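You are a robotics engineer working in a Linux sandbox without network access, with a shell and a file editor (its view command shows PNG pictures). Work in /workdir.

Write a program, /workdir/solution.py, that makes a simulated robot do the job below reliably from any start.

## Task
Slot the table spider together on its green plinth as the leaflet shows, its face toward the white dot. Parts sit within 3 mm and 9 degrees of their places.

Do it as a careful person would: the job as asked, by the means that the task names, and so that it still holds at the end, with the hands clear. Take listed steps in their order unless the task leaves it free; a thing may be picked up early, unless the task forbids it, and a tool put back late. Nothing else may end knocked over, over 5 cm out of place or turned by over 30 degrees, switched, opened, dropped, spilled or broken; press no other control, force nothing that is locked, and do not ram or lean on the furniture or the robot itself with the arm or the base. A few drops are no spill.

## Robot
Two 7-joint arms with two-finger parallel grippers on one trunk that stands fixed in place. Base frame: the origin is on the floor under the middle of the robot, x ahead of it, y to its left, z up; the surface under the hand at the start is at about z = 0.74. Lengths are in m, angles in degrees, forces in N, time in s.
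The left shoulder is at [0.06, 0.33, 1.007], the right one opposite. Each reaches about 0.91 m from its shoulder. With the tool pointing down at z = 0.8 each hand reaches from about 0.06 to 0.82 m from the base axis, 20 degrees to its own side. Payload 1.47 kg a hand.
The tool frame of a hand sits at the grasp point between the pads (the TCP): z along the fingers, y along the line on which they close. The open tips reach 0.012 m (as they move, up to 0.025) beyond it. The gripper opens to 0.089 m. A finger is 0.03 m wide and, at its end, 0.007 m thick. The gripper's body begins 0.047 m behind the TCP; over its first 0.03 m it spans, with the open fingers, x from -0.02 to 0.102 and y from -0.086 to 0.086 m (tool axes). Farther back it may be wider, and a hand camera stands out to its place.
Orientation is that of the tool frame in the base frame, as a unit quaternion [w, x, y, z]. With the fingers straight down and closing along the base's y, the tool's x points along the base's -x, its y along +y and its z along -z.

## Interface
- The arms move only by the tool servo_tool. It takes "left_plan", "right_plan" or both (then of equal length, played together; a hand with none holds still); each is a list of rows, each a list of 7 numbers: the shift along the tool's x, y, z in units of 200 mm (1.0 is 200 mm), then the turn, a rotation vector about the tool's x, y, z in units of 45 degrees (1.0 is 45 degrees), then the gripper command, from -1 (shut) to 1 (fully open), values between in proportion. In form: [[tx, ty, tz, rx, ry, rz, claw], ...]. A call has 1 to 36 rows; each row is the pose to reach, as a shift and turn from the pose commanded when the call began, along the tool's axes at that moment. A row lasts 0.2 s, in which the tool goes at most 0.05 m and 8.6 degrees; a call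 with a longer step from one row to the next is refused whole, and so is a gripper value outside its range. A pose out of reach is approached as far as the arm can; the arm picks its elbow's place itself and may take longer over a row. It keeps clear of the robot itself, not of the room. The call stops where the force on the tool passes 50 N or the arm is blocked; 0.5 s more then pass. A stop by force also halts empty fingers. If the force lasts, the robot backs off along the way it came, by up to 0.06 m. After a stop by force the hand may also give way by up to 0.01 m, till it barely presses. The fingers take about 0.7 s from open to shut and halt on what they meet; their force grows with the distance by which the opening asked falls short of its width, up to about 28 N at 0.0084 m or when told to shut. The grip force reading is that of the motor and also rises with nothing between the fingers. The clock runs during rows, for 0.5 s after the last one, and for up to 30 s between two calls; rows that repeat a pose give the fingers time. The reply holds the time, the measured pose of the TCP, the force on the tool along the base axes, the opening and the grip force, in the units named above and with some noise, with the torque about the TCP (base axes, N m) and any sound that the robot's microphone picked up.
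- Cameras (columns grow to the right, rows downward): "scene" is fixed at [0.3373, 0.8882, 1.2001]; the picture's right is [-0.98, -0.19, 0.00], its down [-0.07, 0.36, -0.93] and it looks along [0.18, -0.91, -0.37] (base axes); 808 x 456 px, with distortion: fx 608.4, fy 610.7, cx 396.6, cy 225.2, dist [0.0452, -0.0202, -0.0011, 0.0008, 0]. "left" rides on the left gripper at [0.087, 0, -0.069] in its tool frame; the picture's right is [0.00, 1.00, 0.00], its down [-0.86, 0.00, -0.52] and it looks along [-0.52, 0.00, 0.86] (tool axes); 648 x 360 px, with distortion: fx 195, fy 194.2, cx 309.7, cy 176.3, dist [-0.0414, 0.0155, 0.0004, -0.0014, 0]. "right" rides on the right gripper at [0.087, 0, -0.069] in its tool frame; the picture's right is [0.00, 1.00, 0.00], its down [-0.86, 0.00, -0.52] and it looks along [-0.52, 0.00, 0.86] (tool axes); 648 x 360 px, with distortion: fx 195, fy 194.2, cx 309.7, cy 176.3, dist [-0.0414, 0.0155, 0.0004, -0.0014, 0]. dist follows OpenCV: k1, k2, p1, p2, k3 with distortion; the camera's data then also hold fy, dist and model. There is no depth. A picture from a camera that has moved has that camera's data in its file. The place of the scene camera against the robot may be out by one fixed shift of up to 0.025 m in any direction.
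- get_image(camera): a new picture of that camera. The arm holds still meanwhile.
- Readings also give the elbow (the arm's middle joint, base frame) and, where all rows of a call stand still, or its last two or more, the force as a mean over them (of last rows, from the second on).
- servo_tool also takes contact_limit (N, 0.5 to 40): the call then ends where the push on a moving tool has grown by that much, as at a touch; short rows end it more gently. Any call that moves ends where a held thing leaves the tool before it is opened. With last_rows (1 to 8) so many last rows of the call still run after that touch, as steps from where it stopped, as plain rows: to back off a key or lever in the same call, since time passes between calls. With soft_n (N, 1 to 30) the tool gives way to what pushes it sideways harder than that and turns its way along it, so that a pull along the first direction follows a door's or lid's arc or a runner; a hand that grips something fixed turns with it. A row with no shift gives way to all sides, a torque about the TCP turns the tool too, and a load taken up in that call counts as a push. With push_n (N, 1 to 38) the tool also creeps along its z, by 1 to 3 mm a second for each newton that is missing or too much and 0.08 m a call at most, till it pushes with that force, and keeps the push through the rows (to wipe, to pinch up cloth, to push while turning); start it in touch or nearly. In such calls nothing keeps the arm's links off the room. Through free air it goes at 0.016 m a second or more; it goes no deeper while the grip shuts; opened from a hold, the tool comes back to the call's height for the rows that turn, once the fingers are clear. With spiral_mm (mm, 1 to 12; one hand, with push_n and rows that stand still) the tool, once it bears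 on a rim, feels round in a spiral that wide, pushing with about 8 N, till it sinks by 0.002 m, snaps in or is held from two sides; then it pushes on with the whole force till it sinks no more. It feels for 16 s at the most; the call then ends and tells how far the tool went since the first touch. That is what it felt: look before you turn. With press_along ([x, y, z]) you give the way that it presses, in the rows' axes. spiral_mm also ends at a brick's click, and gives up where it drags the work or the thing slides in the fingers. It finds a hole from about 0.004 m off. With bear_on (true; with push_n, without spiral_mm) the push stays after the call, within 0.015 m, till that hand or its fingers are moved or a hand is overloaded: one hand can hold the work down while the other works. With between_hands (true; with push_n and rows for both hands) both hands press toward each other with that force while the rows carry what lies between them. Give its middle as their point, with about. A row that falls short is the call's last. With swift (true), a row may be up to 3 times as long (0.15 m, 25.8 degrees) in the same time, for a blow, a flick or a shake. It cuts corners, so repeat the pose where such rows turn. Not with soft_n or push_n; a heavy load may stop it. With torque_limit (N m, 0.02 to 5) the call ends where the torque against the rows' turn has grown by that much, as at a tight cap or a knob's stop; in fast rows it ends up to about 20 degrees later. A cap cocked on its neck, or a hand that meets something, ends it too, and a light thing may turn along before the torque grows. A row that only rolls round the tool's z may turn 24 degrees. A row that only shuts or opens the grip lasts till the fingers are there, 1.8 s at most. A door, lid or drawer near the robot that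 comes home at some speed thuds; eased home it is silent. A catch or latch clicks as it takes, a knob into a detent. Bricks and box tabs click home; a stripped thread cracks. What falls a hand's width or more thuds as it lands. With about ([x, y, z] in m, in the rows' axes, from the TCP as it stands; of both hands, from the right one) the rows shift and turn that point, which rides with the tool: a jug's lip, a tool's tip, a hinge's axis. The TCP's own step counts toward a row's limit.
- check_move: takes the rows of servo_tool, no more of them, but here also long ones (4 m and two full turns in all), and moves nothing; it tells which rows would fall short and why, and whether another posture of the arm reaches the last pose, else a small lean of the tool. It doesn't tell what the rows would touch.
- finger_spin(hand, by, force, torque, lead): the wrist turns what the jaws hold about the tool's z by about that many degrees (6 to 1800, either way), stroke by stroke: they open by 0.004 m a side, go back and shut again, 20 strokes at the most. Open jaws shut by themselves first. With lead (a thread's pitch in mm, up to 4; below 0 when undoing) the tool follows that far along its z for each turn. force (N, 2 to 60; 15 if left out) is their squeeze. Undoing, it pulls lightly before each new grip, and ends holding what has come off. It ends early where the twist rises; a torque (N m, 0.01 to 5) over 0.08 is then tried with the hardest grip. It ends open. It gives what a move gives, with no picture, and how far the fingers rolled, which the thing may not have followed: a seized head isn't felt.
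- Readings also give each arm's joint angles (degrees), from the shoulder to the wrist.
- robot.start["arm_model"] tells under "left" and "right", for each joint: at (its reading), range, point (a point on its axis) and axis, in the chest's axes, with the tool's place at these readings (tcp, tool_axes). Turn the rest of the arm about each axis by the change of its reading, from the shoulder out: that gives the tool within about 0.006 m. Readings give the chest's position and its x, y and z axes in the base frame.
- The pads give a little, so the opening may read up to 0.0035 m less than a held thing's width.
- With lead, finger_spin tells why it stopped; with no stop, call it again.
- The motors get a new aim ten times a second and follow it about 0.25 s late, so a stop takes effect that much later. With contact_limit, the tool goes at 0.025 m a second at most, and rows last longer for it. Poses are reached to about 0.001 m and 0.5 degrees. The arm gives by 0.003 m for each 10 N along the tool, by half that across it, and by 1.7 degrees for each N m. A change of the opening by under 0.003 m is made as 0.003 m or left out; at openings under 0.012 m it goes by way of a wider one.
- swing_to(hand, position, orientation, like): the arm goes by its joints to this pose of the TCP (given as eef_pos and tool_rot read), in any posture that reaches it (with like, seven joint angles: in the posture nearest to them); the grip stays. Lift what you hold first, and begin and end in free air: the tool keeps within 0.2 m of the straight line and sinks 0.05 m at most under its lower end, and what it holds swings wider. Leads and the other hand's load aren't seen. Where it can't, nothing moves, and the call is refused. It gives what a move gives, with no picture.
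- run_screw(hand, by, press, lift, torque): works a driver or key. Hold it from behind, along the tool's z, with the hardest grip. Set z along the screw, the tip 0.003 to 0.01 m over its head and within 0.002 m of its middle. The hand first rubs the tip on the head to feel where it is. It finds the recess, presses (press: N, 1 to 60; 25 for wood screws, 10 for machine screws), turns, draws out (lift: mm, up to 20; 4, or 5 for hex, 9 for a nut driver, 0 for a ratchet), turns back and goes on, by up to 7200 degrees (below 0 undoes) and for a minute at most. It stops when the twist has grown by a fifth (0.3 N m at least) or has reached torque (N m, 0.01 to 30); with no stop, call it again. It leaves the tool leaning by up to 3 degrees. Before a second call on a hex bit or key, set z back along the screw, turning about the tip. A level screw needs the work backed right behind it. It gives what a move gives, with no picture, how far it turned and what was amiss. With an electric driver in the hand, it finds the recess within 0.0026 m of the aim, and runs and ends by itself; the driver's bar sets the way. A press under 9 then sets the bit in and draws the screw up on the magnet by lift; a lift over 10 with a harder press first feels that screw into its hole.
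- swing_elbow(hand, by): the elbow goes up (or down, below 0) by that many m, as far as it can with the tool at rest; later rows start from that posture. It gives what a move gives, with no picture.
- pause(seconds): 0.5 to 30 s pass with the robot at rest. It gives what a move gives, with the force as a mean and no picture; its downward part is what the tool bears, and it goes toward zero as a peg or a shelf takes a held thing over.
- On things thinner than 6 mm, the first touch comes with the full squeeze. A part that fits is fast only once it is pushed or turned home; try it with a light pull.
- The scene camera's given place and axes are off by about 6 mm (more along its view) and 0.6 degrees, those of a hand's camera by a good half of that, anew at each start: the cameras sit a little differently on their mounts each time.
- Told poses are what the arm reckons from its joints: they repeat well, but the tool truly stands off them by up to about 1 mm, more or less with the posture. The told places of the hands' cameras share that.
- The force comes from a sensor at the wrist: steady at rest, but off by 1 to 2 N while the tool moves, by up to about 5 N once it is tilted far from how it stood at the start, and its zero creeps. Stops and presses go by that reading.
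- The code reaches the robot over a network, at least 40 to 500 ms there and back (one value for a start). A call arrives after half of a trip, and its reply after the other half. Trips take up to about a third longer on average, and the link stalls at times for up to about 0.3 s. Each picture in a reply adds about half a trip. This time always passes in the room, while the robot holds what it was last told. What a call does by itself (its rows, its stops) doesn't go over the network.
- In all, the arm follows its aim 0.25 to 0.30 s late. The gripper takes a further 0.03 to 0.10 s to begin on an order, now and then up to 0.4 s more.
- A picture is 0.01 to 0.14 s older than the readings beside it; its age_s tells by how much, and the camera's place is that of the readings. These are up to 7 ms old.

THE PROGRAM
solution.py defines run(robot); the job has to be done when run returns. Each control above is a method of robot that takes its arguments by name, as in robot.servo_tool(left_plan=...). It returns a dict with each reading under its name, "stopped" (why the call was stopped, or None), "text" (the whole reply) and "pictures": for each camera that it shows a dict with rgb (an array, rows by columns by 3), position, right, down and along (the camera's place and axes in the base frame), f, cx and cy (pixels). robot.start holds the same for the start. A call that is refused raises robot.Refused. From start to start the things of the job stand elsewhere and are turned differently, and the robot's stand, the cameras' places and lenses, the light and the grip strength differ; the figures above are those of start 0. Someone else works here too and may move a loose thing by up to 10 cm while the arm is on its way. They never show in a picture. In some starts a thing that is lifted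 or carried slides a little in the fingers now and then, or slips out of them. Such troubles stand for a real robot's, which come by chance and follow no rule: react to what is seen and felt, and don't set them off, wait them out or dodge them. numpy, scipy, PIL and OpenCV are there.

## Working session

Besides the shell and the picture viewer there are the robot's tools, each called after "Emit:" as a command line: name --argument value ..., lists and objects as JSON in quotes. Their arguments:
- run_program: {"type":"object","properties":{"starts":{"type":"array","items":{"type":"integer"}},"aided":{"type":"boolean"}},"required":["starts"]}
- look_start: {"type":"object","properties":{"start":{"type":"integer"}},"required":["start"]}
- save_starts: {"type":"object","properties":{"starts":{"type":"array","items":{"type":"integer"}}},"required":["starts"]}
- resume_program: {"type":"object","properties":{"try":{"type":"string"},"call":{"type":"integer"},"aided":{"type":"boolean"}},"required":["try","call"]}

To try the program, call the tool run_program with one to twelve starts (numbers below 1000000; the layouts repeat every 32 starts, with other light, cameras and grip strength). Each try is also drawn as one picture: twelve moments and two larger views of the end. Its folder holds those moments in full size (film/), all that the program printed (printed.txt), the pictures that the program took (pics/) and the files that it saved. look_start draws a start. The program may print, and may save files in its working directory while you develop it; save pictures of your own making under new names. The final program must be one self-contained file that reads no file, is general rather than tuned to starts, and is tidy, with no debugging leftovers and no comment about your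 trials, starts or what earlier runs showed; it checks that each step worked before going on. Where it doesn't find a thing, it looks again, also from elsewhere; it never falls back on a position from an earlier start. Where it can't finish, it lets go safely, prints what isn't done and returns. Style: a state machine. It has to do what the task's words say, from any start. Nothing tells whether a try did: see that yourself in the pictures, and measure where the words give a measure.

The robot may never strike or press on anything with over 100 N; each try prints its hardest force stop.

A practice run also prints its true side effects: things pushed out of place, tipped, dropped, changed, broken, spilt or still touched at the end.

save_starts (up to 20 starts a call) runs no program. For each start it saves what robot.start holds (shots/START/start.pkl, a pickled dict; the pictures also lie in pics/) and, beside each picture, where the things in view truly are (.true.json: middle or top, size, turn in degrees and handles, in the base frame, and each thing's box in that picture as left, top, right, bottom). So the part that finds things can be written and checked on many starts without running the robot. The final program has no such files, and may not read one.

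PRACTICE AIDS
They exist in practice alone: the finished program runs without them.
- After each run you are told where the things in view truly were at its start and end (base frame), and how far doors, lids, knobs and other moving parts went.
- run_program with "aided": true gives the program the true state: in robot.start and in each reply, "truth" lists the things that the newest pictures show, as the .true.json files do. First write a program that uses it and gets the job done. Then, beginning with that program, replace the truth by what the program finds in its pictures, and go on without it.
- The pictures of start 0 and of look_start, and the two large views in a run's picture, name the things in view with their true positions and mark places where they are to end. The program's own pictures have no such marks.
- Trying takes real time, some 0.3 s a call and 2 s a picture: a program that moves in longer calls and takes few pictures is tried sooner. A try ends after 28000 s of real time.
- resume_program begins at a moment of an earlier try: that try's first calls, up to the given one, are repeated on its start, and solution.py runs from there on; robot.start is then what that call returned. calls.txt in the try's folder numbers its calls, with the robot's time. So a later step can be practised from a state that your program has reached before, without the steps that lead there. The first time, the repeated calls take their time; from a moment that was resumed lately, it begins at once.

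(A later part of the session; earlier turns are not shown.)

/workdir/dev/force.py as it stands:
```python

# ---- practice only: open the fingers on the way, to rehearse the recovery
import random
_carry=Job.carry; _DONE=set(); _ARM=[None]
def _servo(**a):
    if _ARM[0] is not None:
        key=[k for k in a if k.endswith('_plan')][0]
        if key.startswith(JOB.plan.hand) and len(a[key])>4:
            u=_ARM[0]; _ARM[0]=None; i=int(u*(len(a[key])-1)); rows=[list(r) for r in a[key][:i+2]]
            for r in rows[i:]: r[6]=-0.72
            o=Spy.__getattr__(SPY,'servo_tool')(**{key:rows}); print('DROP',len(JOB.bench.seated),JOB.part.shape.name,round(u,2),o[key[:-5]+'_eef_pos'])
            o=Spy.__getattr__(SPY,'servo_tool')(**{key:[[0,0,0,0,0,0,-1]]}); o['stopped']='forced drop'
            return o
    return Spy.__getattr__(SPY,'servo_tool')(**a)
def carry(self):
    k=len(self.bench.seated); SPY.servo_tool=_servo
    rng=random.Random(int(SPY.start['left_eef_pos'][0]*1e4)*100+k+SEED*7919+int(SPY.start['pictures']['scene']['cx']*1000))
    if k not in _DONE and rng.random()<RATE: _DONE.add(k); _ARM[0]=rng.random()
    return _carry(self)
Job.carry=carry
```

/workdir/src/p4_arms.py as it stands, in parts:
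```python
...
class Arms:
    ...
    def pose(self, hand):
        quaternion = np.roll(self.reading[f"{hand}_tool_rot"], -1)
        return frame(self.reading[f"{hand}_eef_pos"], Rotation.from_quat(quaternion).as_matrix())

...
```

Emit:
run_program --starts '[2,4,8,11,14,15]' --aided true

```text
start 2: the program ran to its end; ended at 572 s after 303 calls; force stops 0; side effects: none; picture: runs/021_start2/film.png
truly, at the start (base frame, m): web plinth middle [0.577, 0.023, 0.747], turned -95.0 degrees; spider spine middle [0.638, -0.257, 0.78], turned -92.0 degrees; spider face middle [0.463, -0.256, 0.771], turned -92.0 degrees; short leg pair middle [0.426, 0.327, 0.786], turned -87.0 degrees; long leg pair middle [0.563, 0.295, 0.799], turned -87.0 degrees; long leg pair middle [0.643, 0.3, 0.799], turned -87.0 degrees; short leg pair middle [0.495, 0.251, 0.786], turned -87.0 degrees; small body disc middle [0.461, -0.336, 0.765], turned -92.0 degrees; medium body disc middle [0.466, -0.171, 0.773], turned -92.0 degrees; large body disc middle [0.543, -0.249, 0.78], turned -92.0 degrees; medium body disc middle [0.54, -0.344, 0.773], turned -92.0 degrees; small body disc middle [0.546, -0.164, 0.765], turned -92.0 degrees; disc rack middle [0.563, -0.255, 0.746], turned -92.0 degrees; leg rack middle [0.543, 0.294, 0.746], turned -87.0 degrees
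truly, at the end (base frame, m): web plinth middle [0.579, 0.025, 0.747], turned -94.0 degrees; spider spine middle [0.58, 0.025, 0.78], turned -4.0 degrees; spider face middle [0.49, 0.031, 0.821], turned -94.0 degrees; short leg pair middle [0.51, 0.03, 0.796], turned -94.0 degrees; long leg pair middle [0.55, 0.027, 0.809], turned -94.0 degrees; long leg pair middle [0.53, 0.028, 0.809], turned -94.0 degrees; short leg pair middle [0.57, 0.026, 0.796], turned -94.0 degrees; small body disc middle [0.669, 0.019, 0.811], turned -94.0 degrees; medium body disc middle [0.649, 0.02, 0.817], turned -94.0 degrees; large body disc middle [0.629, 0.021, 0.822], turned -94.0 degrees; medium body disc middle [0.61, 0.023, 0.817], turned -94.0 degrees; small body disc middle [0.59, 0.024, 0.811], turned -94.0 degrees; leg rack middle [0.543, 0.294, 0.746], turned -87.0 degrees; disc rack middle [0.561, -0.255, 0.746], turned -92.0 degrees; red flat plug middle [0.64, -0.474, 0.745], turned -180.0 degrees; red round plug middle [0.68, -0.474, 0.746], turned 180.0 degrees
TROUBLES 0 seated 11

start 4: the program ran to its end; ended at 683 s after 359 calls; force stops 0; side effects: none; picture: runs/021_start4/film.png
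truly, at the start (base frame, m): web plinth middle [0.694, 0.038, 0.747], turned -87.0 degrees; spider spine middle [0.731, -0.225, 0.78], turned -88.0 degrees; spider face middle [0.556, -0.235, 0.771], turned -88.0 degrees; short leg pair middle [0.509, 0.372, 0.786], turned -86.0 degrees; long leg pair middle [0.647, 0.341, 0.799], turned -86.0 degrees; long leg pair middle [0.726, 0.346, 0.799], turned -86.0 degrees; short leg pair middle [0.579, 0.297, 0.786], turned -86.0 degrees; small body disc middle [0.558, -0.315, 0.765], turned -88.0 degrees; medium body disc middle [0.553, -0.15, 0.773], turned -88.0 degrees; large body disc middle [0.635, -0.223, 0.78], turned -88.0 degrees; medium body disc middle [0.638, -0.318, 0.773], turned -88.0 degrees; small body disc middle [0.633, -0.138, 0.765], turned -88.0 degrees; disc rack middle [0.656, -0.227, 0.746], turned -88.0 degrees; leg rack middle [0.627, 0.34, 0.746], turned -86.0 degrees
truly, at the end (base frame, m): web plinth middle [0.694, 0.04, 0.747], turned -86.0 degrees; spider spine middle [0.695, 0.04, 0.78], turned 4.0 degrees; spider face middle [0.605, 0.033, 0.821], turned -86.0 degrees; short leg pair middle [0.625, 0.035, 0.796], turned -86.0 degrees; long leg pair middle [0.664, 0.038, 0.809], turned -86.0 degrees; long leg pair middle [0.645, 0.036, 0.809], turned -86.0 degrees; short leg pair middle [0.684, 0.039, 0.796], turned -86.0 degrees; small body disc middle [0.784, 0.046, 0.811], turned -86.0 degrees; medium body disc middle [0.764, 0.045, 0.817], turned -86.0 degrees; large body disc middle [0.744, 0.043, 0.822], turned -86.0 degrees; medium body disc middle [0.724, 0.042, 0.817], turned -86.0 degrees; small body disc middle [0.704, 0.04, 0.811], turned -86.0 degrees; leg rack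 middle [0.627, 0.34, 0.746], turned -86.0 degrees; disc rack middle [0.654, -0.227, 0.746], turned -88.0 degrees; red flat plug middle [0.74, -0.424, 0.745], turned -180.0 degrees
TROUBLES 2 seated 11

start 8: the program ran to its end; ended at 2012 s after 759 calls; force stops 0; side effects: none; picture: runs/021_start8/film.png
truly, at the start (base frame, m): web plinth middle [0.677, -0.151, 0.747], turned 83.0 degrees; spider spine middle [0.766, -0.424, 0.78], turned -88.0 degrees; spider face middle [0.592, -0.434, 0.771], turned -88.0 degrees; short leg pair middle [0.564, 0.165, 0.786], turned -89.0 degrees; long leg pair middle [0.7, 0.127, 0.799], turned -89.0 degrees; long leg pair middle [0.78, 0.129, 0.799], turned -89.0 degrees; short leg pair middle [0.631, 0.086, 0.786], turned -89.0 degrees; small body disc middle [0.594, -0.514, 0.765], turned -88.0 degrees; medium body disc middle [0.589, -0.349, 0.773], turned -88.0 degrees; large body disc middle [0.671, -0.422, 0.78], turned -88.0 degrees; medium body disc middle [0.674, -0.517, 0.773], turned -88.0 degrees; small body disc middle [0.669, -0.337, 0.765], turned -88.0 degrees
truly, at the end (base frame, m): web plinth middle [0.574, -0.132, 0.747], turned 83.0 degrees; spider spine middle [0.614, -0.034, 0.769], turned -95.0 degrees; spider face middle [0.591, -0.434, 0.771], turned -88.0 degrees; short leg pair middle [0.564, 0.165, 0.786], turned -89.0 degrees; long leg pair middle [0.7, 0.127, 0.799], turned -89.0 degrees; long leg pair middle [0.78, 0.129, 0.799], turned -89.0 degrees; short leg pair middle [0.631, 0.087, 0.786], turned -89.0 degrees; small body disc middle [0.574, -0.182, 0.754], turned 117.0 degrees; medium body disc middle [0.571, -0.097, 0.789], turned 33.0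 degrees; large body disc middle [0.565, -0.077, 0.789], turned 27.0 degrees; medium body disc middle [0.575, -0.058, 0.782], turned 34.0 degrees; small body disc middle [0.583, -0.039, 0.777], turned 34.0 degrees; disc rack middle [0.691, -0.426, 0.746], turned -88.0 degrees; leg rack middle [0.68, 0.127, 0.746], turned -89.0 degrees
TROUBLES 31 seated 0

start 11: the program ran to its end; ended at 1552 s after 674 calls; force stops 0; side effects: none; picture: runs/021_start11/film.png
truly, at the start (base frame, m): web plinth middle [0.742, -0.094, 0.747], turned -83.0 degrees; spider spine middle [0.763, -0.375, 0.78], turned -90.0 degrees; spider face middle [0.588, -0.379, 0.771], turned -90.0 degrees; short leg pair middle [0.54, 0.232, 0.786], turned -90.0 degrees; long leg pair middle [0.676, 0.193, 0.799], turned -90.0 degrees; long leg pair middle [0.756, 0.193, 0.799], turned -90.0 degrees; short leg pair middle [0.606, 0.152, 0.786], turned -90.0 degrees; small body disc middle [0.588, -0.459, 0.765], turned -90.0 degrees; medium body disc middle [0.588, -0.294, 0.773], turned -90.0 degrees; large body disc middle [0.668, -0.369, 0.78], turned -90.0 degrees; medium body disc middle [0.668, -0.464, 0.773], turned -90.0 degrees; small body disc middle [0.668, -0.284, 0.765], turned -90.0 degrees; leg rack middle [0.656, 0.193, 0.746], turned -90.0 degrees; disc rack middle [0.688, -0.374, 0.746], turned -90.0 degrees
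truly, at the end (base frame, m): web plinth middle [0.612, -0.091, 0.747], turned -84.0 degrees; spider spine middle [0.598, -0.29, 0.766], turned 42.0 degrees; spider face middle [0.588, -0.38, 0.771], turned -90.0 degrees; short leg pair middle [0.54, 0.232, 0.786], turned -90.0 degrees; long leg pair middle [0.676, 0.193, 0.799], turned -90.0 degrees; long leg pair middle [0.756, 0.193, 0.799], turned -90.0 degrees; short leg pair middle [0.606, 0.152, 0.786], turned -90.0 degrees; small body disc middle [0.637, -0.202, 0.782], turned -171.0 degrees; medium body disc middle [0.623, -0.217, 0.781], turned -124.0 degrees; large body disc middle [0.605, -0.227, 0.778], turned -122.0 degrees; medium body disc middle [0.678, -0.222, 0.755], turned -8.0 degrees; small body disc middle [0.668, -0.285, 0.765], turned -90.0 degrees; disc rack middle [0.688, -0.374, 0.746], turned -90.0 degrees; leg rack middle [0.656, 0.193, 0.746], turned -90.0 degrees
TROUBLES 31 seated 0

start 14: the program ran to its end; ended at 769 s after 401 calls; force stops 0; side effects: none; picture: runs/021_start14/film.png
truly, at the start (base frame, m): web plinth middle [0.665, 0.003, 0.747], turned -86.0 degrees; spider spine middle [0.71, -0.265, 0.78], turned -90.0 degrees; spider face middle [0.535, -0.27, 0.771], turned -90.0 degrees; short leg pair middle [0.527, 0.323, 0.786], turned -89.0 degrees; long leg pair middle [0.663, 0.286, 0.799], turned -89.0 degrees; long leg pair middle [0.743, 0.287, 0.799], turned -89.0 degrees; short leg pair middle [0.593, 0.244, 0.786], turned -89.0 degrees; small body disc middle [0.535, -0.35, 0.765], turned -90.0 degrees; medium body disc middle [0.535, -0.185, 0.773], turned -90.0 degrees; large body disc middle [0.615, -0.26, 0.78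], turned -90.0 degrees; medium body disc middle [0.615, -0.355, 0.773], turned -90.0 degrees; small body disc middle [0.615, -0.175, 0.765], turned -90.0 degrees; disc rack middle [0.635, -0.265, 0.746], turned -90.0 degrees; leg rack middle [0.643, 0.285, 0.746], turned -89.0 degrees
truly, at the end (base frame, m): web plinth middle [0.668, 0.008, 0.747], turned -86.0 degrees; spider spine middle [0.669, 0.008, 0.78], turned 4.0 degrees; spider face middle [0.579, 0.001, 0.821], turned -86.0 degrees; short leg pair middle [0.599, 0.003, 0.796], turned -86.0 degrees; long leg pair middle [0.639, 0.006, 0.809], turned -86.0 degrees; long leg pair middle [0.619, 0.004, 0.809], turned -86.0 degrees; short leg pair middle [0.659, 0.007, 0.796], turned -86.0 degrees; small body disc middle [0.758, 0.015, 0.811], turned -86.0 degrees; medium body disc middle [0.738, 0.013, 0.817], turned -86.0 degrees; large body disc middle [0.718, 0.012, 0.822], turned -86.0 degrees; medium body disc middle [0.698, 0.01, 0.817], turned -86.0 degrees; small body disc middle [0.678, 0.009, 0.811], turned -86.0 degrees; leg rack middle [0.643, 0.285, 0.746], turned -89.0 degrees; disc rack middle [0.635, -0.265, 0.746], turned -90.0 degrees; red flat plug middle [0.74, -0.474, 0.745], turned -180.0 degrees
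TROUBLES 4 seated 11

start 15: the program ran to its end; ended at 392 s after 153 calls; force stops 0; side effects: none; picture: runs/021_start15/film.png
truly, at the start (base frame, m): web plinth middle [0.694, -0.015, 0.747], turned -88.0 degrees; spider spine middle [0.779, -0.277, 0.78], turned -88.0 degrees; spider face middle [0.604, -0.287, 0.771], turned -88.0 degrees; short leg pair middle [0.562, 0.308, 0.786], turned -88.0 degrees; long leg pair middle [0.699, 0.272, 0.799], turned -88.0 degrees; long leg pair middle [0.779, 0.275, 0.799], turned -88.0 degrees; short leg pair middle [0.63, 0.23, 0.786], turned -88.0 degrees; small body disc middle [0.607, -0.367, 0.765], turned -88.0 degrees; medium body disc middle [0.601, -0.202, 0.773], turned -88.0 degrees; large body disc middle [0.684, -0.274, 0.78], turned -88.0 degrees; medium body disc middle [0.687, -0.369, 0.773], turned -88.0 degrees; small body disc middle [0.681, -0.19, 0.765], turned -88.0 degrees; white flat plug middle [0.79, -0.734, 0.745], turned -180.0 degrees; red lead middle [0.81, -0.589, 0.742]
truly, at the end (base frame, m): web plinth middle [0.693, -0.016, 0.747], turned -88.0 degrees; spider spine middle [0.58, 0.007, 0.755], turned 29.0 degrees; spider face middle [0.592, -0.288, 0.771], turned -88.0 degrees; short leg pair middle [0.562, 0.308, 0.786], turned -88.0 degrees; long leg pair middle [0.699, 0.272, 0.799], turned -88.0 degrees; long leg pair middle [0.779, 0.275, 0.799], turned -88.0 degrees; short leg pair middle [0.63, 0.23, 0.786], turned -88.0 degrees; small body disc middle [0.595, -0.368, 0.765], turned -88.0 degrees; medium body disc middle [0.589, -0.203, 0.773], turned -88.0 degrees; large body disc middle [0.672, -0.275, 0.78], turned -88.0 degrees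; medium body disc middle [0.675, -0.37, 0.773], turned -88.0 degrees; small body disc middle [0.668, -0.19, 0.765], turned -88.0 degrees; leg rack middle [0.679, 0.272, 0.746], turned -88.0 degrees; disc rack middle [0.692, -0.279, 0.746], turned -88.0 degrees
TROUBLES 33 seated 0
```

```bash
cd /workdir && cat > dev/sm.sh <<'E'
#!/bin/bash
# sm.sh N [lines per run]
for d in $(ls -d /workdir/runs/$(printf %03d $1)_*); do echo "== $(basename $d)"; grep -v '^      ' $d/log.txt | grep -E '^[a-z_]+: |Traceback|Error|^drag|TROUBLES|Not in|^DROP|^retrieve|^pick_up|^nudge' | grep -v 'forced drop' | sed -E "s/; the commanded pose.*//; s/ t=[0-9.]*//; s/  */ /g; s/ mounts.*//; s/the (left|right) hand did not arrive: stopped in row ([0-9]+) \(.*\): the held thing left the tool/SLIP \1 row \2/; s/, \[\('[a-z ]*',/ true/; s/array//; s/ \[[-0-9. ]*\|[-0-9. ]*\] tilt/ tilt/" | cut -c1-150 | awk -v m=${2:-14} '{k=$1" "$2" "$3" "$4" "$5; if(k==last){n++} else {if(n>0&&c<m)print "   (x" n+1 ")"; n=0; if(c++<m||$1=="TROUBLES")print}; last=k}'; done
E
bash dev/sm.sh 21 16
```

```text
== 021_start11
verify: the spine does not sit right
retrieve n=59 spine ('[740.3 -87.0 743.8 | -0.2 -0.0 -173.3]' true [0.74, -0.087, 0.78], 7.0, 0)]) 
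pick_up n=59 spine right w4.0 play 12 tilt 0 then lay_down 
retrieve n=82 spine ('[773.8 -253.8 754.7 | -90.0 -0.0 139.0]' true [0.749, -0.281, 0.755], 139.0, 90)]) 
pick_up n=82 spine right w72.0 play 12 tilt 0 then hand_over 
drag n=118 small disc ('plinth', ([-0.14, 0. , 0. ])) 
seat: the medium disc stopped 17 mm over its seat
   (x4)
verify: the spine no longer stands in the plinth
search: cannot find the spine
retrieve n=466 spine ('[616.0 -87.7 753.9 | -65.2 0.1 7.1]' true [0.613, -0.055, 0.769], 7.0, 65)]) 
pick_up n=466 spine right w25.0 play 12 tilt 25 then hand_over 
pick_up: the right hand did not arrive: it fell short
retrieve n=483 spine ('[615.7 -87.6 754.1 | -65.4 -0.1 6.9]' true [0.612, -0.055, 0.769], 7.0, 65)]) 
pick_up n=483 spine right w25.0 play 12 tilt 25 then hand_over 
pick_up: the right hand did not arrive: it fell short
retrieve n=500 spine ('[616.0 -88.1 753.8 | -65.2 0.0 7.3]' true [0.613, -0.056, 0.769], 7.0, 65)]) 
TROUBLES 31 seated 0 cpu 322
== 021_start14
drag n=45 small disc ('plinth', ([-0.07, 0. , 0. ])) 
seat: the large disc stopped 9 mm over its seat
seat: the medium disc stopped 6 mm over its seat
   (x3)
TROUBLES 4 seated 11 cpu 73
== 021_start15
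drag n=23 spine ('disc rack', ([-0.02, 0. , 0. ])) 
seat: the spine stopped 7 mm over its seat
seat: the spine stopped 6 mm over its seat
seat: the spine stopped 5 mm over its seat
carry: SLIP right row 6
retrieve n=96 spine ('[691.2 -14.6 753.4 | 90.0 0.0 178.7]' true [0.691, 0.022, 0.754], 179.0, 90)]) 
pick_up n=96 spine left w72.0 play 12 tilt 0 then hand_over 
hand_over: the right hand did not arrive: it fell short
   (x4)
lay_down: there is no room to lay the spine down
   (x25)
Not in place: spine, small disc, medium disc, large disc, medium disc, small disc, short leg pair, long leg pair, long leg pair, short leg pair, face
TROUBLES 33 seated 0 cpu 73
== 021_start2
TROUBLES 0 seated 11 cpu 50
== 021_start4
drag n=45 small disc ('plinth', ([-0.12, 0. , 0. ])) 
seat: the medium disc stopped 8 mm over its seat
carry: SLIP right row 13
retrieve n=313 face ('[542.6 -183.0 753.7 | 0.2 0.3 91.9]' true [0.542, -0.183, 0.78], -88.0, 1)]) 
pick_up n=313 face left w4.0 play 24 tilt 0 then carry 
TROUBLES 2 seated 11 cpu 72
== 021_start8
drag n=47 small disc ('plinth', ([-0.1 , 0.02, 0. ])) 
seat: the medium disc stopped 11 mm over its seat
   (x4)
seat: the small disc stopped 14 mm over its seat
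align: cannot hold the small disc steady over its slot
seat: the small disc stopped 15 mm over its seat
verify: the spine no longer stands in the plinth
retrieve n=310 spine ('[577.4 -127.7 761.1 | 76.1 -10.0 174.6]' true [0.582, -0.093, 0.769], 175.0, 76)]) 
pick_up n=310 spine right w25.0 play 12 tilt 17 then hand_over 
pick_up: the right hand did not arrive: it fell short
retrieve n=327 spine ('[576.5 -128.2 761.0 | 76.1 -9.8 174.1]' true [0.581, -0.093, 0.769], 174.0, 76)]) 
pick_up n=327 spine right w72.0 play 12 tilt 17 then hand_over 
pick_up: something is in the way of the fingers at the spine
retrieve n=345 spine ('[576.0 -128.2 760.9 | 76.0 -9.8 174.7]' true [0.58, -0.093, 0.769], 175.0, 76)]) 
pick_up n=345 spine right w72.0 play 12 tilt 17 then hand_over 
pick_up: something is in the way of the fingers at the spine
retrieve n=363 spine ('[576.2 -127.7 760.9 | 76.4 -9.6 174.9]' true [0.58, -0.093, 0.769], 175.0, 76)]) 
TROUBLES 31 seated 0 cpu 397
```

```bash
cd /workdir && f(){ awk -v a="$2" -v b="$3" '{ if (match($0,/(n=|fit#|# )[0-9]+/)) { s=substr($0,RSTART,RLENGTH); gsub(/[^0-9]/,"",s); n=s+0 } } n>=a && n<=b' runs/$1/log.txt | grep -vE "^(recover|calibrate|choose|carry n|align n)|follow_slide|fit_afresh" | sed -E 's/stopped in row ([0-9]+) \(.*\): /row \1 /; s/the force on the tool changed by as much as was asked; the commanded pose now.*\[\]//; s/  +/ /g; s/plint:[0-9./]* //; s/cam\[[^]]*\]//' | cut -c1-170; }; declare -f f > dev/f.sh; echo S11; f 021_start11 30 46; grep -n "^seat n\|^seat:" runs/021_start11/log.txt | sed -n 5,14p | tr '\n' ' '; echo; echo S15; f 021_start15 40 62
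```

```text
S11
 fit#32 track r 1.00 plinth[-0.4 0.2 0.1 | 0.0 0.1 0.0]
 fit#36 track r 1.00 plinth[-0.0 -0.7 0.2 | 0.0 -0.0 0.0]
 fit#36 measure r+l 0.95 spine:0.91/857 plinth[0.0 0.1 -0.0 | -0.1 -0.0 -0.0]  spine[-0.0 -0.1 -0.1 | -0.1 0.0 0.0]
 fit#39 track r 1.00 plinth[-0.1 -0.0 -0.0 | 0.1 -0.0 0.0]
 fit#39 measure r+l 0.95 spine:0.92/901 plinth[-0.0 0.1 -0.0 | -0.0 -0.0 -0.0]  spine[-0.0 0.0 -0.1 | 0.0 -0.0 0.0]
seat n=39 t=69.9 spine 
 # 40 servo_tool right [738. -93.2 827.6] [0.1, -0.1, 0.9] 0.0039 row 8 
 # 41 servo_tool right [735.5 -87. 819.6] [-0.3, -0.8, 0.4] 0.0039 row 3 it sank and bears again, or is held from two sides; the commanded pose is now t ['the right tool 
release n=41 t=81.2 spine 
verify n=43 t=85.0 spine 
 fit#45 track r 0.33 spine:0.19/657 plinth[-1.3 4.7 0.4 | 2.5 0.0 -0.2]
 fit#45 sits_right r+l 0.93 spine:0.92/964 plinth[0.2 1.5 -0.3 | -1.1 0.1 0.1]  spine[-0.5 0.0 2.3 | -2.0 0.1 -0.2]
verify: the spine does not sit right
326:seat: the medium disc stopped 17 mm over its seat 397:seat n=185 t=376.6 medium disc      506:seat n=211 t=418.4 large disc      583:seat n=234 t=462.5 medium disc      585:seat: the medium disc stopped 18 mm over its seat 688:seat n=249 t=487.6 medium disc      690:seat: the medium disc stopped 21 mm over its seat 793:seat n=264 t=513.1 medium disc      797:seat: the medium disc stopped 21 mm over its seat 900:seat n=285 t=553.6 medium disc      
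S15
 fit#40 track r 0.80 disc :1.00/90 large:0.62/124 disc rack[-0.3 -0.2 -0.2 | -0.0 0.0 -0.0]
 fit#44 track r 1.00 plinth[0.6 0.3 -0.3 | 0.0 0.1 0.0]
 fit#48 track r 1.00 plinth[-0.0 0.2 0.5 | -0.1 -0.0 0.0]
 fit#48 measure r+l 0.95 spine:0.90/726 plinth[0.0 -0.0 -0.0 | 0.0 0.0 0.0]  spine[0.0 0.0 -0.0 | -0.0 -0.0 0.0]
 fit#51 track r 1.00 plinth[-0.1 -0.2 0.3 | 0.0 -0.1 0.0]
 fit#51 measure r+l 0.92 spine:0.87/756 plinth[0.0 -0.0 -0.0 | 0.0 -0.0 0.0]  spine[0.0 0.0 -0.0 | 0.0 -0.0 -0.0]
seat n=51 t=96.2 spine 
 # 52 servo_tool right [674.6 -15.1 830.9] [0.0, 0.0, 0.8] 0.004 row 7 
seat: the spine stopped 7 mm over its seat
 fit#57 track r 1.00 plinth[0.6 0.2 -0.6 | -0.0 0.1 -0.1]
 fit#61 track r 1.00 plinth[0.1 0.3 0.7 | 0.0 0.0 -0.0]
 fit#61 measure r+l 0.94 spine:0.90/698 plinth[0.0 -0.0 -0.0 | 0.0 0.0 0.0]  spine[-0.0 -0.0 -0.0 | -0.0 -0.0 0.0]
```

```bash
cd /workdir && ls && wc -l src/*.py && cat build.sh fb.sh && cat src/p1_geometry.py src/p2_shapes.py
```

```text
build.sh
dev
fb.sh
pics
runs
shots
solution.py
src
start0
   70 src/p1_geometry.py
  192 src/p2_shapes.py
  324 src/p3_vision.py
  129 src/p3b_loose.py
  196 src/p4_arms.py
  221 src/p5_plan.py
  125 src/p6_bench.py
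  500 src/p7_job.py
 1757 total
#!/bin/sh
cd /workdir; if [ "$1" = final ]; then cat src/p*.py > solution.py; else cat src/p*.py dev/dbg.py > solution.py; fi; python3 -c "import ast;ast.parse(open('solution.py').read())"; wc -l solution.py
#!/bin/sh
cd /workdir; ./build.sh; echo "RATE=$1; SEED=${2:-0}; MOST_TROUBLES=${3:-16}" >> solution.py; cat dev/force.py >> solution.py
from dataclasses import dataclass
from itertools import product

import cv2
import numpy as np
from scipy.ndimage import gaussian_filter
from scipy.spatial.transform import Rotation

# ---------------------------------------------------------------------------------------------
# Poses: 4 x 4 matrices, lengths in m, angles in degrees
# ---------------------------------------------------------------------------------------------
MM = 0.001
UP = np.array([0.0, 0.0, 1.0])
inv = np.linalg.inv
norm = np.linalg.norm


def frame(position=(0, 0, 0), axes=np.eye(3)):
    pose = np.eye(4)
    pose[:3, :3], pose[:3, 3] = axes, position
    return pose


def shift(x=0.0, y=0.0, z=0.0):
    return frame((x, y, z))


def turn(axis, angle):
    return frame(axes=Rotation.from_euler(axis, angle, degrees=True).as_matrix())


def from_step(step):
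    """The pose of a shift and a rotation vector."""
    return frame(step[:3], Rotation.from_rotvec(step[3:], degrees=True).as_matrix())


def to_step(pose):
    return np.r_[pose[:3, 3], Rotation.from_matrix(pose[:3, :3]).as_rotvec(degrees=True)]


def tidy(pose):
    """The nearest true rotation, with the same position."""
    return frame(pose[:3, 3], Rotation.from_matrix(pose[:3, :3]).as_matrix())


def apply(pose, points):
    return np.asarray(points) @ pose[:3, :3].T + pose[:3, 3]


def moved(pose, by):
    """The pose shifted along the base axes."""
    return frame(by) @ pose


def heading(vector):
    return float(np.degrees(np.arctan2(vector[1], vector[0])))


def wrap(angle):
    return (angle + 180.0) % 360.0 - 180.0


def unit(vectors):
    return vectors / np.maximum(norm(vectors, axis=-1, keepdims=True), 1e-12)


def levelled(pose):
    return frame(pose[:3, 3]) @ turn("z", heading(pose[:3, 0]))


# ---------------------------------------------------------------------------------------------
# The kit. A plate lies in its own x-z plane with its foot at z = 0; outlines are in mm.
# A board's frame is in the middle of its top. The plinth's x runs from the dot to the tail.
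# ---------------------------------------------------------------------------------------------
THICK = 4.0 * MM
TABLE_Z = 0.74
TAB_DEPTH = 8.0 * MM
RACK_DEPTH = 9.0 * MM
NOTCH_FLOOR = 52.0 * MM       # above the plinth
SPINE_TOP = 64.0 * MM
FLIPS = (np.eye(4), turn("z", 180))
DARK_COLOURS = ("black", "purple")
DARK, BRIGHT, EITHER, PALE_LINE, DARK_LINE, COLOURED = range(6)    # how an edge looks, from the inside out


def arc(x, z, rx, rz, start, end):
    angles = np.radians(np.linspace(start, end, int(abs(end - start) / 6) + 2))
    return list(zip(x + rx * np.cos(angles), z + rz * np.sin(angles)))


def mirrored(right_half):
    return right_half + [(-x, z) for x, z in reversed(right_half)]


def slot_side(foot, top):
    return [(2.2, top), (2.2, foot + 3), (3.7, foot)]


def disc_outline(rx, rz, height, slot):
    middle = height - rz
    start = -np.degrees(np.arcsin(min(middle / rz, np.cos(4.0 / rx))))
    return [mirrored(slot_side(0, slot) + arc(0, middle, rx, rz, start, 89))]


def legs_outline(foot, ankle, knee, hip):
    """Each joint is given by the point of the inner and of the outer edge."""
    inner, outer = zip(hip, knee, ankle, foot)
    angle = [np.degrees(np.arctan2(z - 59, x)) for x, z in hip]
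    return [mirrored(slot_side(41.4, 51) + arc(0, 59, 18, 18, -77, angle[0]) + list(inner[1:])
                     + list(outer[:0:-1]) + arc(0, 59, 18, 18, angle[1], 89))]


def spine_outline():
    side = [(50, 8), (50, 16), (30, 27), (30, 47), (100, 47), (102.5, 49.5), (102.5, 69.5), (100, 72)]
    for x in (90, 70, 50, 30, 10):
        side += [(x + 3.7, 72), (x + 2.2, 69), (x + 2.2, 60), (x - 2.2, 60), (x - 2.2, 69), (x - 3.7, 72)]
    tabs = [(-41, 8), (-41, 1), (-40, 0), (-24, 0), (-23, 1), (-23, 8),
            (10, 8), (10, 1), (11, 0), (40.6, 0), (41.6, 1), (41.6, 8)]
    return [tabs + mirrored(side), arc(0, 28, 9, 9, 360, 6)]


def along_lines(starts, ends, spacing):
    """Evenly spaced points on line segments, and the segments' directions."""
    lengths = norm(ends - starts, axis=1)
    edges = np.r_[0, np.cumsum(lengths)]
    at = np.arange(spacing / 2, edges[-1], spacing)
    index = np.searchsorted(edges, at, side="right") - 1
    directions = unit(ends - starts)[index]
    return starts[index] + directions * (at - edges[index])[:, None], directions


def clip_to_box(origins, rays, low, high):
    """The stretch of each ray, between 0 and 1, that lies in a box."""
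    rays = np.where(np.abs(rays) < 1e-9, 1e-9, rays)
    a, b = (low - origins) / rays, (high - origins) / rays
    return np.maximum(np.minimum(a, b).max(1), 0), np.minimum(np.maximum(a, b).min(1), 1)


class Plate:
    """A flat part with dark cut edges."""
    CELL = 0.25 * MM

    def __init__(self, name, loops, colour, grip_height, mouth=0.0, slot_top=0.0):
        self.name, self.colour = name, colour
        self.face_look = COLOURED if colour in ("yellow", "orange") else BRIGHT
        self.grip_height, self.mouth, self.slot_top = grip_height * MM, mouth * MM, slot_top * MM
        self.loops = [np.array(loop, float) * MM for loop in loops]
        flat, ways = zip(*(along_lines(c, np.roll(c, -1, 0), 1.5 * MM) for c in self.loops))
        self.points = np.insert(np.vstack(flat), 1, 0, axis=1)
        self.ways = np.insert(np.vstack(ways), 1, 0, axis=1)
        self.normals = self.ways[:, ::-1] * (1, 0, -1)
        self.height = self.loops[0][:, 1].max()
        self.half_width = self.loops[0][:, 0].max()
        self.low = np.array([-self.half_width, -THICK / 2, 0]) - 2 * MM
        self.high = np.array([self.half_width, THICK / 2, self.height]) + 2 * MM
        mask = np.zeros(np.ceil((self.high - self.low)[[2, 0]] / self.CELL).astype(int) + 1, np.uint8)
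        cv2.fillPoly(mask, [np.round((c - self.low[[0, 2]]) / self.CELL).astype(np.int32) for c in self.loops], 1)
        self.depth = (cv2.distanceTransform(mask, cv2.DIST_L2, 3)
                      - cv2.distanceTransform(1 - mask, cv2.DIST_L2, 3)) * self.CELL
        rows, columns = np.nonzero(self.depth[::8, ::8] > 2 * MM)
        self.inside = np.c_[columns, 0 * rows, rows] * 8 * self.CELL + self.low * (1, 0, 1)
        self.middle = np.array([0, 0, self.height / 2])
        self.round = self.half_width < 0.6 * self.height

    def edges(self, eye, focal):
        """Points, directions, outward directions and looks of the edges that face the eye."""
        sight = eye - self.points
        facing = (sight * self.normals).sum(1) > 0
        across = np.array([0, 1.0 if eye[1] > 0 else -1.0, 0])
        half = across * THICK / 2
        sideways = np.broadcast_to(across, self.points.shape)
        width = THICK * focal * np.abs(unit(np.cross(sight, self.ways))[:, 1]) / norm(sight, axis=1)
        if abs(eye[1]) < 2 * THICK:
            sets = [(facing, half, sideways, DARK), (facing, -half, -sideways, DARK)]
        elif self.colour in DARK_COLOURS:
            sets = [(~facing, half, self.normals, DARK), (facing, -half, self.normals, DARK)]
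        else:
            wide, slim = facing & (width > 2.5), facing & (width < 1.0)
            sets = [(~facing, half, self.normals, EITHER), (slim, 0 * half, self.normals, EITHER),
                    (facing & ~wide & ~slim, 0 * half, self.normals, DARK_LINE),
                    (wide, half, self.normals, self.face_look), (wide, -half, self.normals, DARK)]
        parts = [(self.points[m] + at, self.ways[m], out[m], np.full(m.sum(), look)) for m, at, out, look in sets]
        return [np.concatenate(column) for column in zip(*parts)]

    def hides(self, points, eye, margin):
        """Which points the plate, grown by the margin, covers from the eye."""
        rays = eye - points
        slab = np.array([0, 2 * MM - margin, 0])
        start, end = clip_to_box(points, rays, self.low + slab, self.high - slab)
        hidden = np.zeros(len(points), bool)
        near = start < end
        at = start[near, None] + (end - start)[near, None] * np.linspace(0, 1, 40)
        cells = ((points[near, None] + at[..., None] * rays[near, None] - self.low) / self.CELL).astype(int)
        hidden[near] = (self.depth[cells[..., 2], cells[..., 0]] > -margin).any(1)
        return hidden


class Board:
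    """A rack or the plinth; slots lists each plate that it holds with that plate's place."""

    def __init__(self, name, size, colour, slots=(), lines=()):
        self.name, self.colour = name, colour
        self.half, self.thick = np.array(size[:2]) * MM / 2, size[2] * MM
        self.slots = [(plate, shift(x * MM, y * MM, -RACK_DEPTH)) for plate, x, y in slots]
        self.corners = np.array([(1, 1, 0), (-1, 1, 0), (-1, -1, 0), (1, -1, 0)]) * np.r_[self.half, 0]
        points, ways = along_lines(self.corners, np.roll(self.corners, -1, 0), 4 * MM)
        straight = (np.abs(points[:, :2]) < self.half - 6 * MM).any(1)
        self.points, self.ways = points[straight], ways[straight]
        self.lines = along_lines(*np.transpose(lines, (1, 0, 2)) * MM, 4 * MM) if len(lines) else None

    def edges(self, eye, focal):
        normals = np.cross(self.ways, UP)
        sight = eye - self.points
        width = self.thick * focal * (sight * normals).sum(1) / (sight ** 2).sum(1)
        clear = (width > 2) | (width < 0.3)
        parts = [(self.points[clear], self.ways[clear], normals[clear], np.where(width > 2, BRIGHT, COLOURED)[clear])]
        if self.lines:
            points, ways = self.lines
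            parts.append((points, ways, np.cross(ways, UP), np.full(len(points), PALE_LINE)))
        return [np.concatenate(column) for column in zip(*parts)]

    def beyond(self, points):
        """How far outside the board's rim each point lies, seen from above."""
        return (np.abs(points[..., :2]) - self.half).max(-1)

    def hides(self, points, eye, margin):
        start, end = clip_to_box(points, eye - points, np.r_[-self.half, -self.thick], np.r_[self.half, 2 * margin])
        return start < end


def web_lines():
    def polar(radius, angle):
        return radius * np.cos(np.radians(angle)), radius * np.sin(np.radians(angle)), 0

    lines = []
    for angle in range(0, 360, 30):
        spans = ((55, 71), (77, 86)) if angle % 180 == 0 else ((16, 27), (33, 49), (55, 71), (77, 93))
        lines += [(polar(a, angle), polar(b, angle)) for a, b in spans]
    return lines


SPINE = Plate("spine", spine_outline(), "wood", 52)
SMALL = Plate("small disc", disc_outline(21, 21, 41, 13), "yellow", 28, 0, 13)
MEDIUM = Plate("medium disc", disc_outline(30, 30, 59, 16.5), "orange", 40, 0, 16.5)
LARGE = Plate("large disc", disc_outline(37, 37, 73, 18.5), "purple", 55, 0, 18.5)
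FACE = Plate("face", disc_outline(25, 27.5, 54, 10.5), "grey", 36, 0, 10.5)
SHORT = Plate("short leg pair", legs_outline([(58, 0), (66, 0)], [(49.3, 47.5), (56.7, 50.5)],
                                             [(31, 74.5), (32.5, 85)], [(17.6, 62.8), (13.2, 71.2)]), "black", 65, 41.4, 51)
LONG = Plate("long leg pair", legs_outline([(92, 0), (100, 0)], [(78.3, 61.5), (85.7, 64.5)],
                                           [(49.5, 100), (50, 111)], [(17, 64.9), (12, 72.4)]), "black", 65, 41.4, 51)
PLINTH = Board("plinth", (220, 220, 12), "green", lines=web_lines())
DISC_RACK = Board("disc rack", (260, 290, 13), "wood", [(SPINE, 0, 75), (LARGE, -5, -20), (FACE, 5, -100),
                                                    (MEDIUM, -80, -100), (MEDIUM, 90, -20),
                                                    (SMALL, -90, -20), (SMALL, 85, -100)])
LEG_RACK = Board("leg rack", (260, 290, 13), "wood", [(SHORT, 40, -50), (SHORT, -40, -115), (LONG, 0, 20), (LONG, 0, 100)])
DOT = np.array([-97.0, 0, 2.0]) * MM

# The leaflet's steps after the spine: each part and its notch along the plinth's x.
LEAFLET = [(SMALL, 90), (MEDIUM, 70), (LARGE, 50), (MEDIUM, 30), (SMALL, 10),
           (SHORT, -10), (LONG, -30), (LONG, -50), (SHORT, -70), (FACE, -90)]
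```

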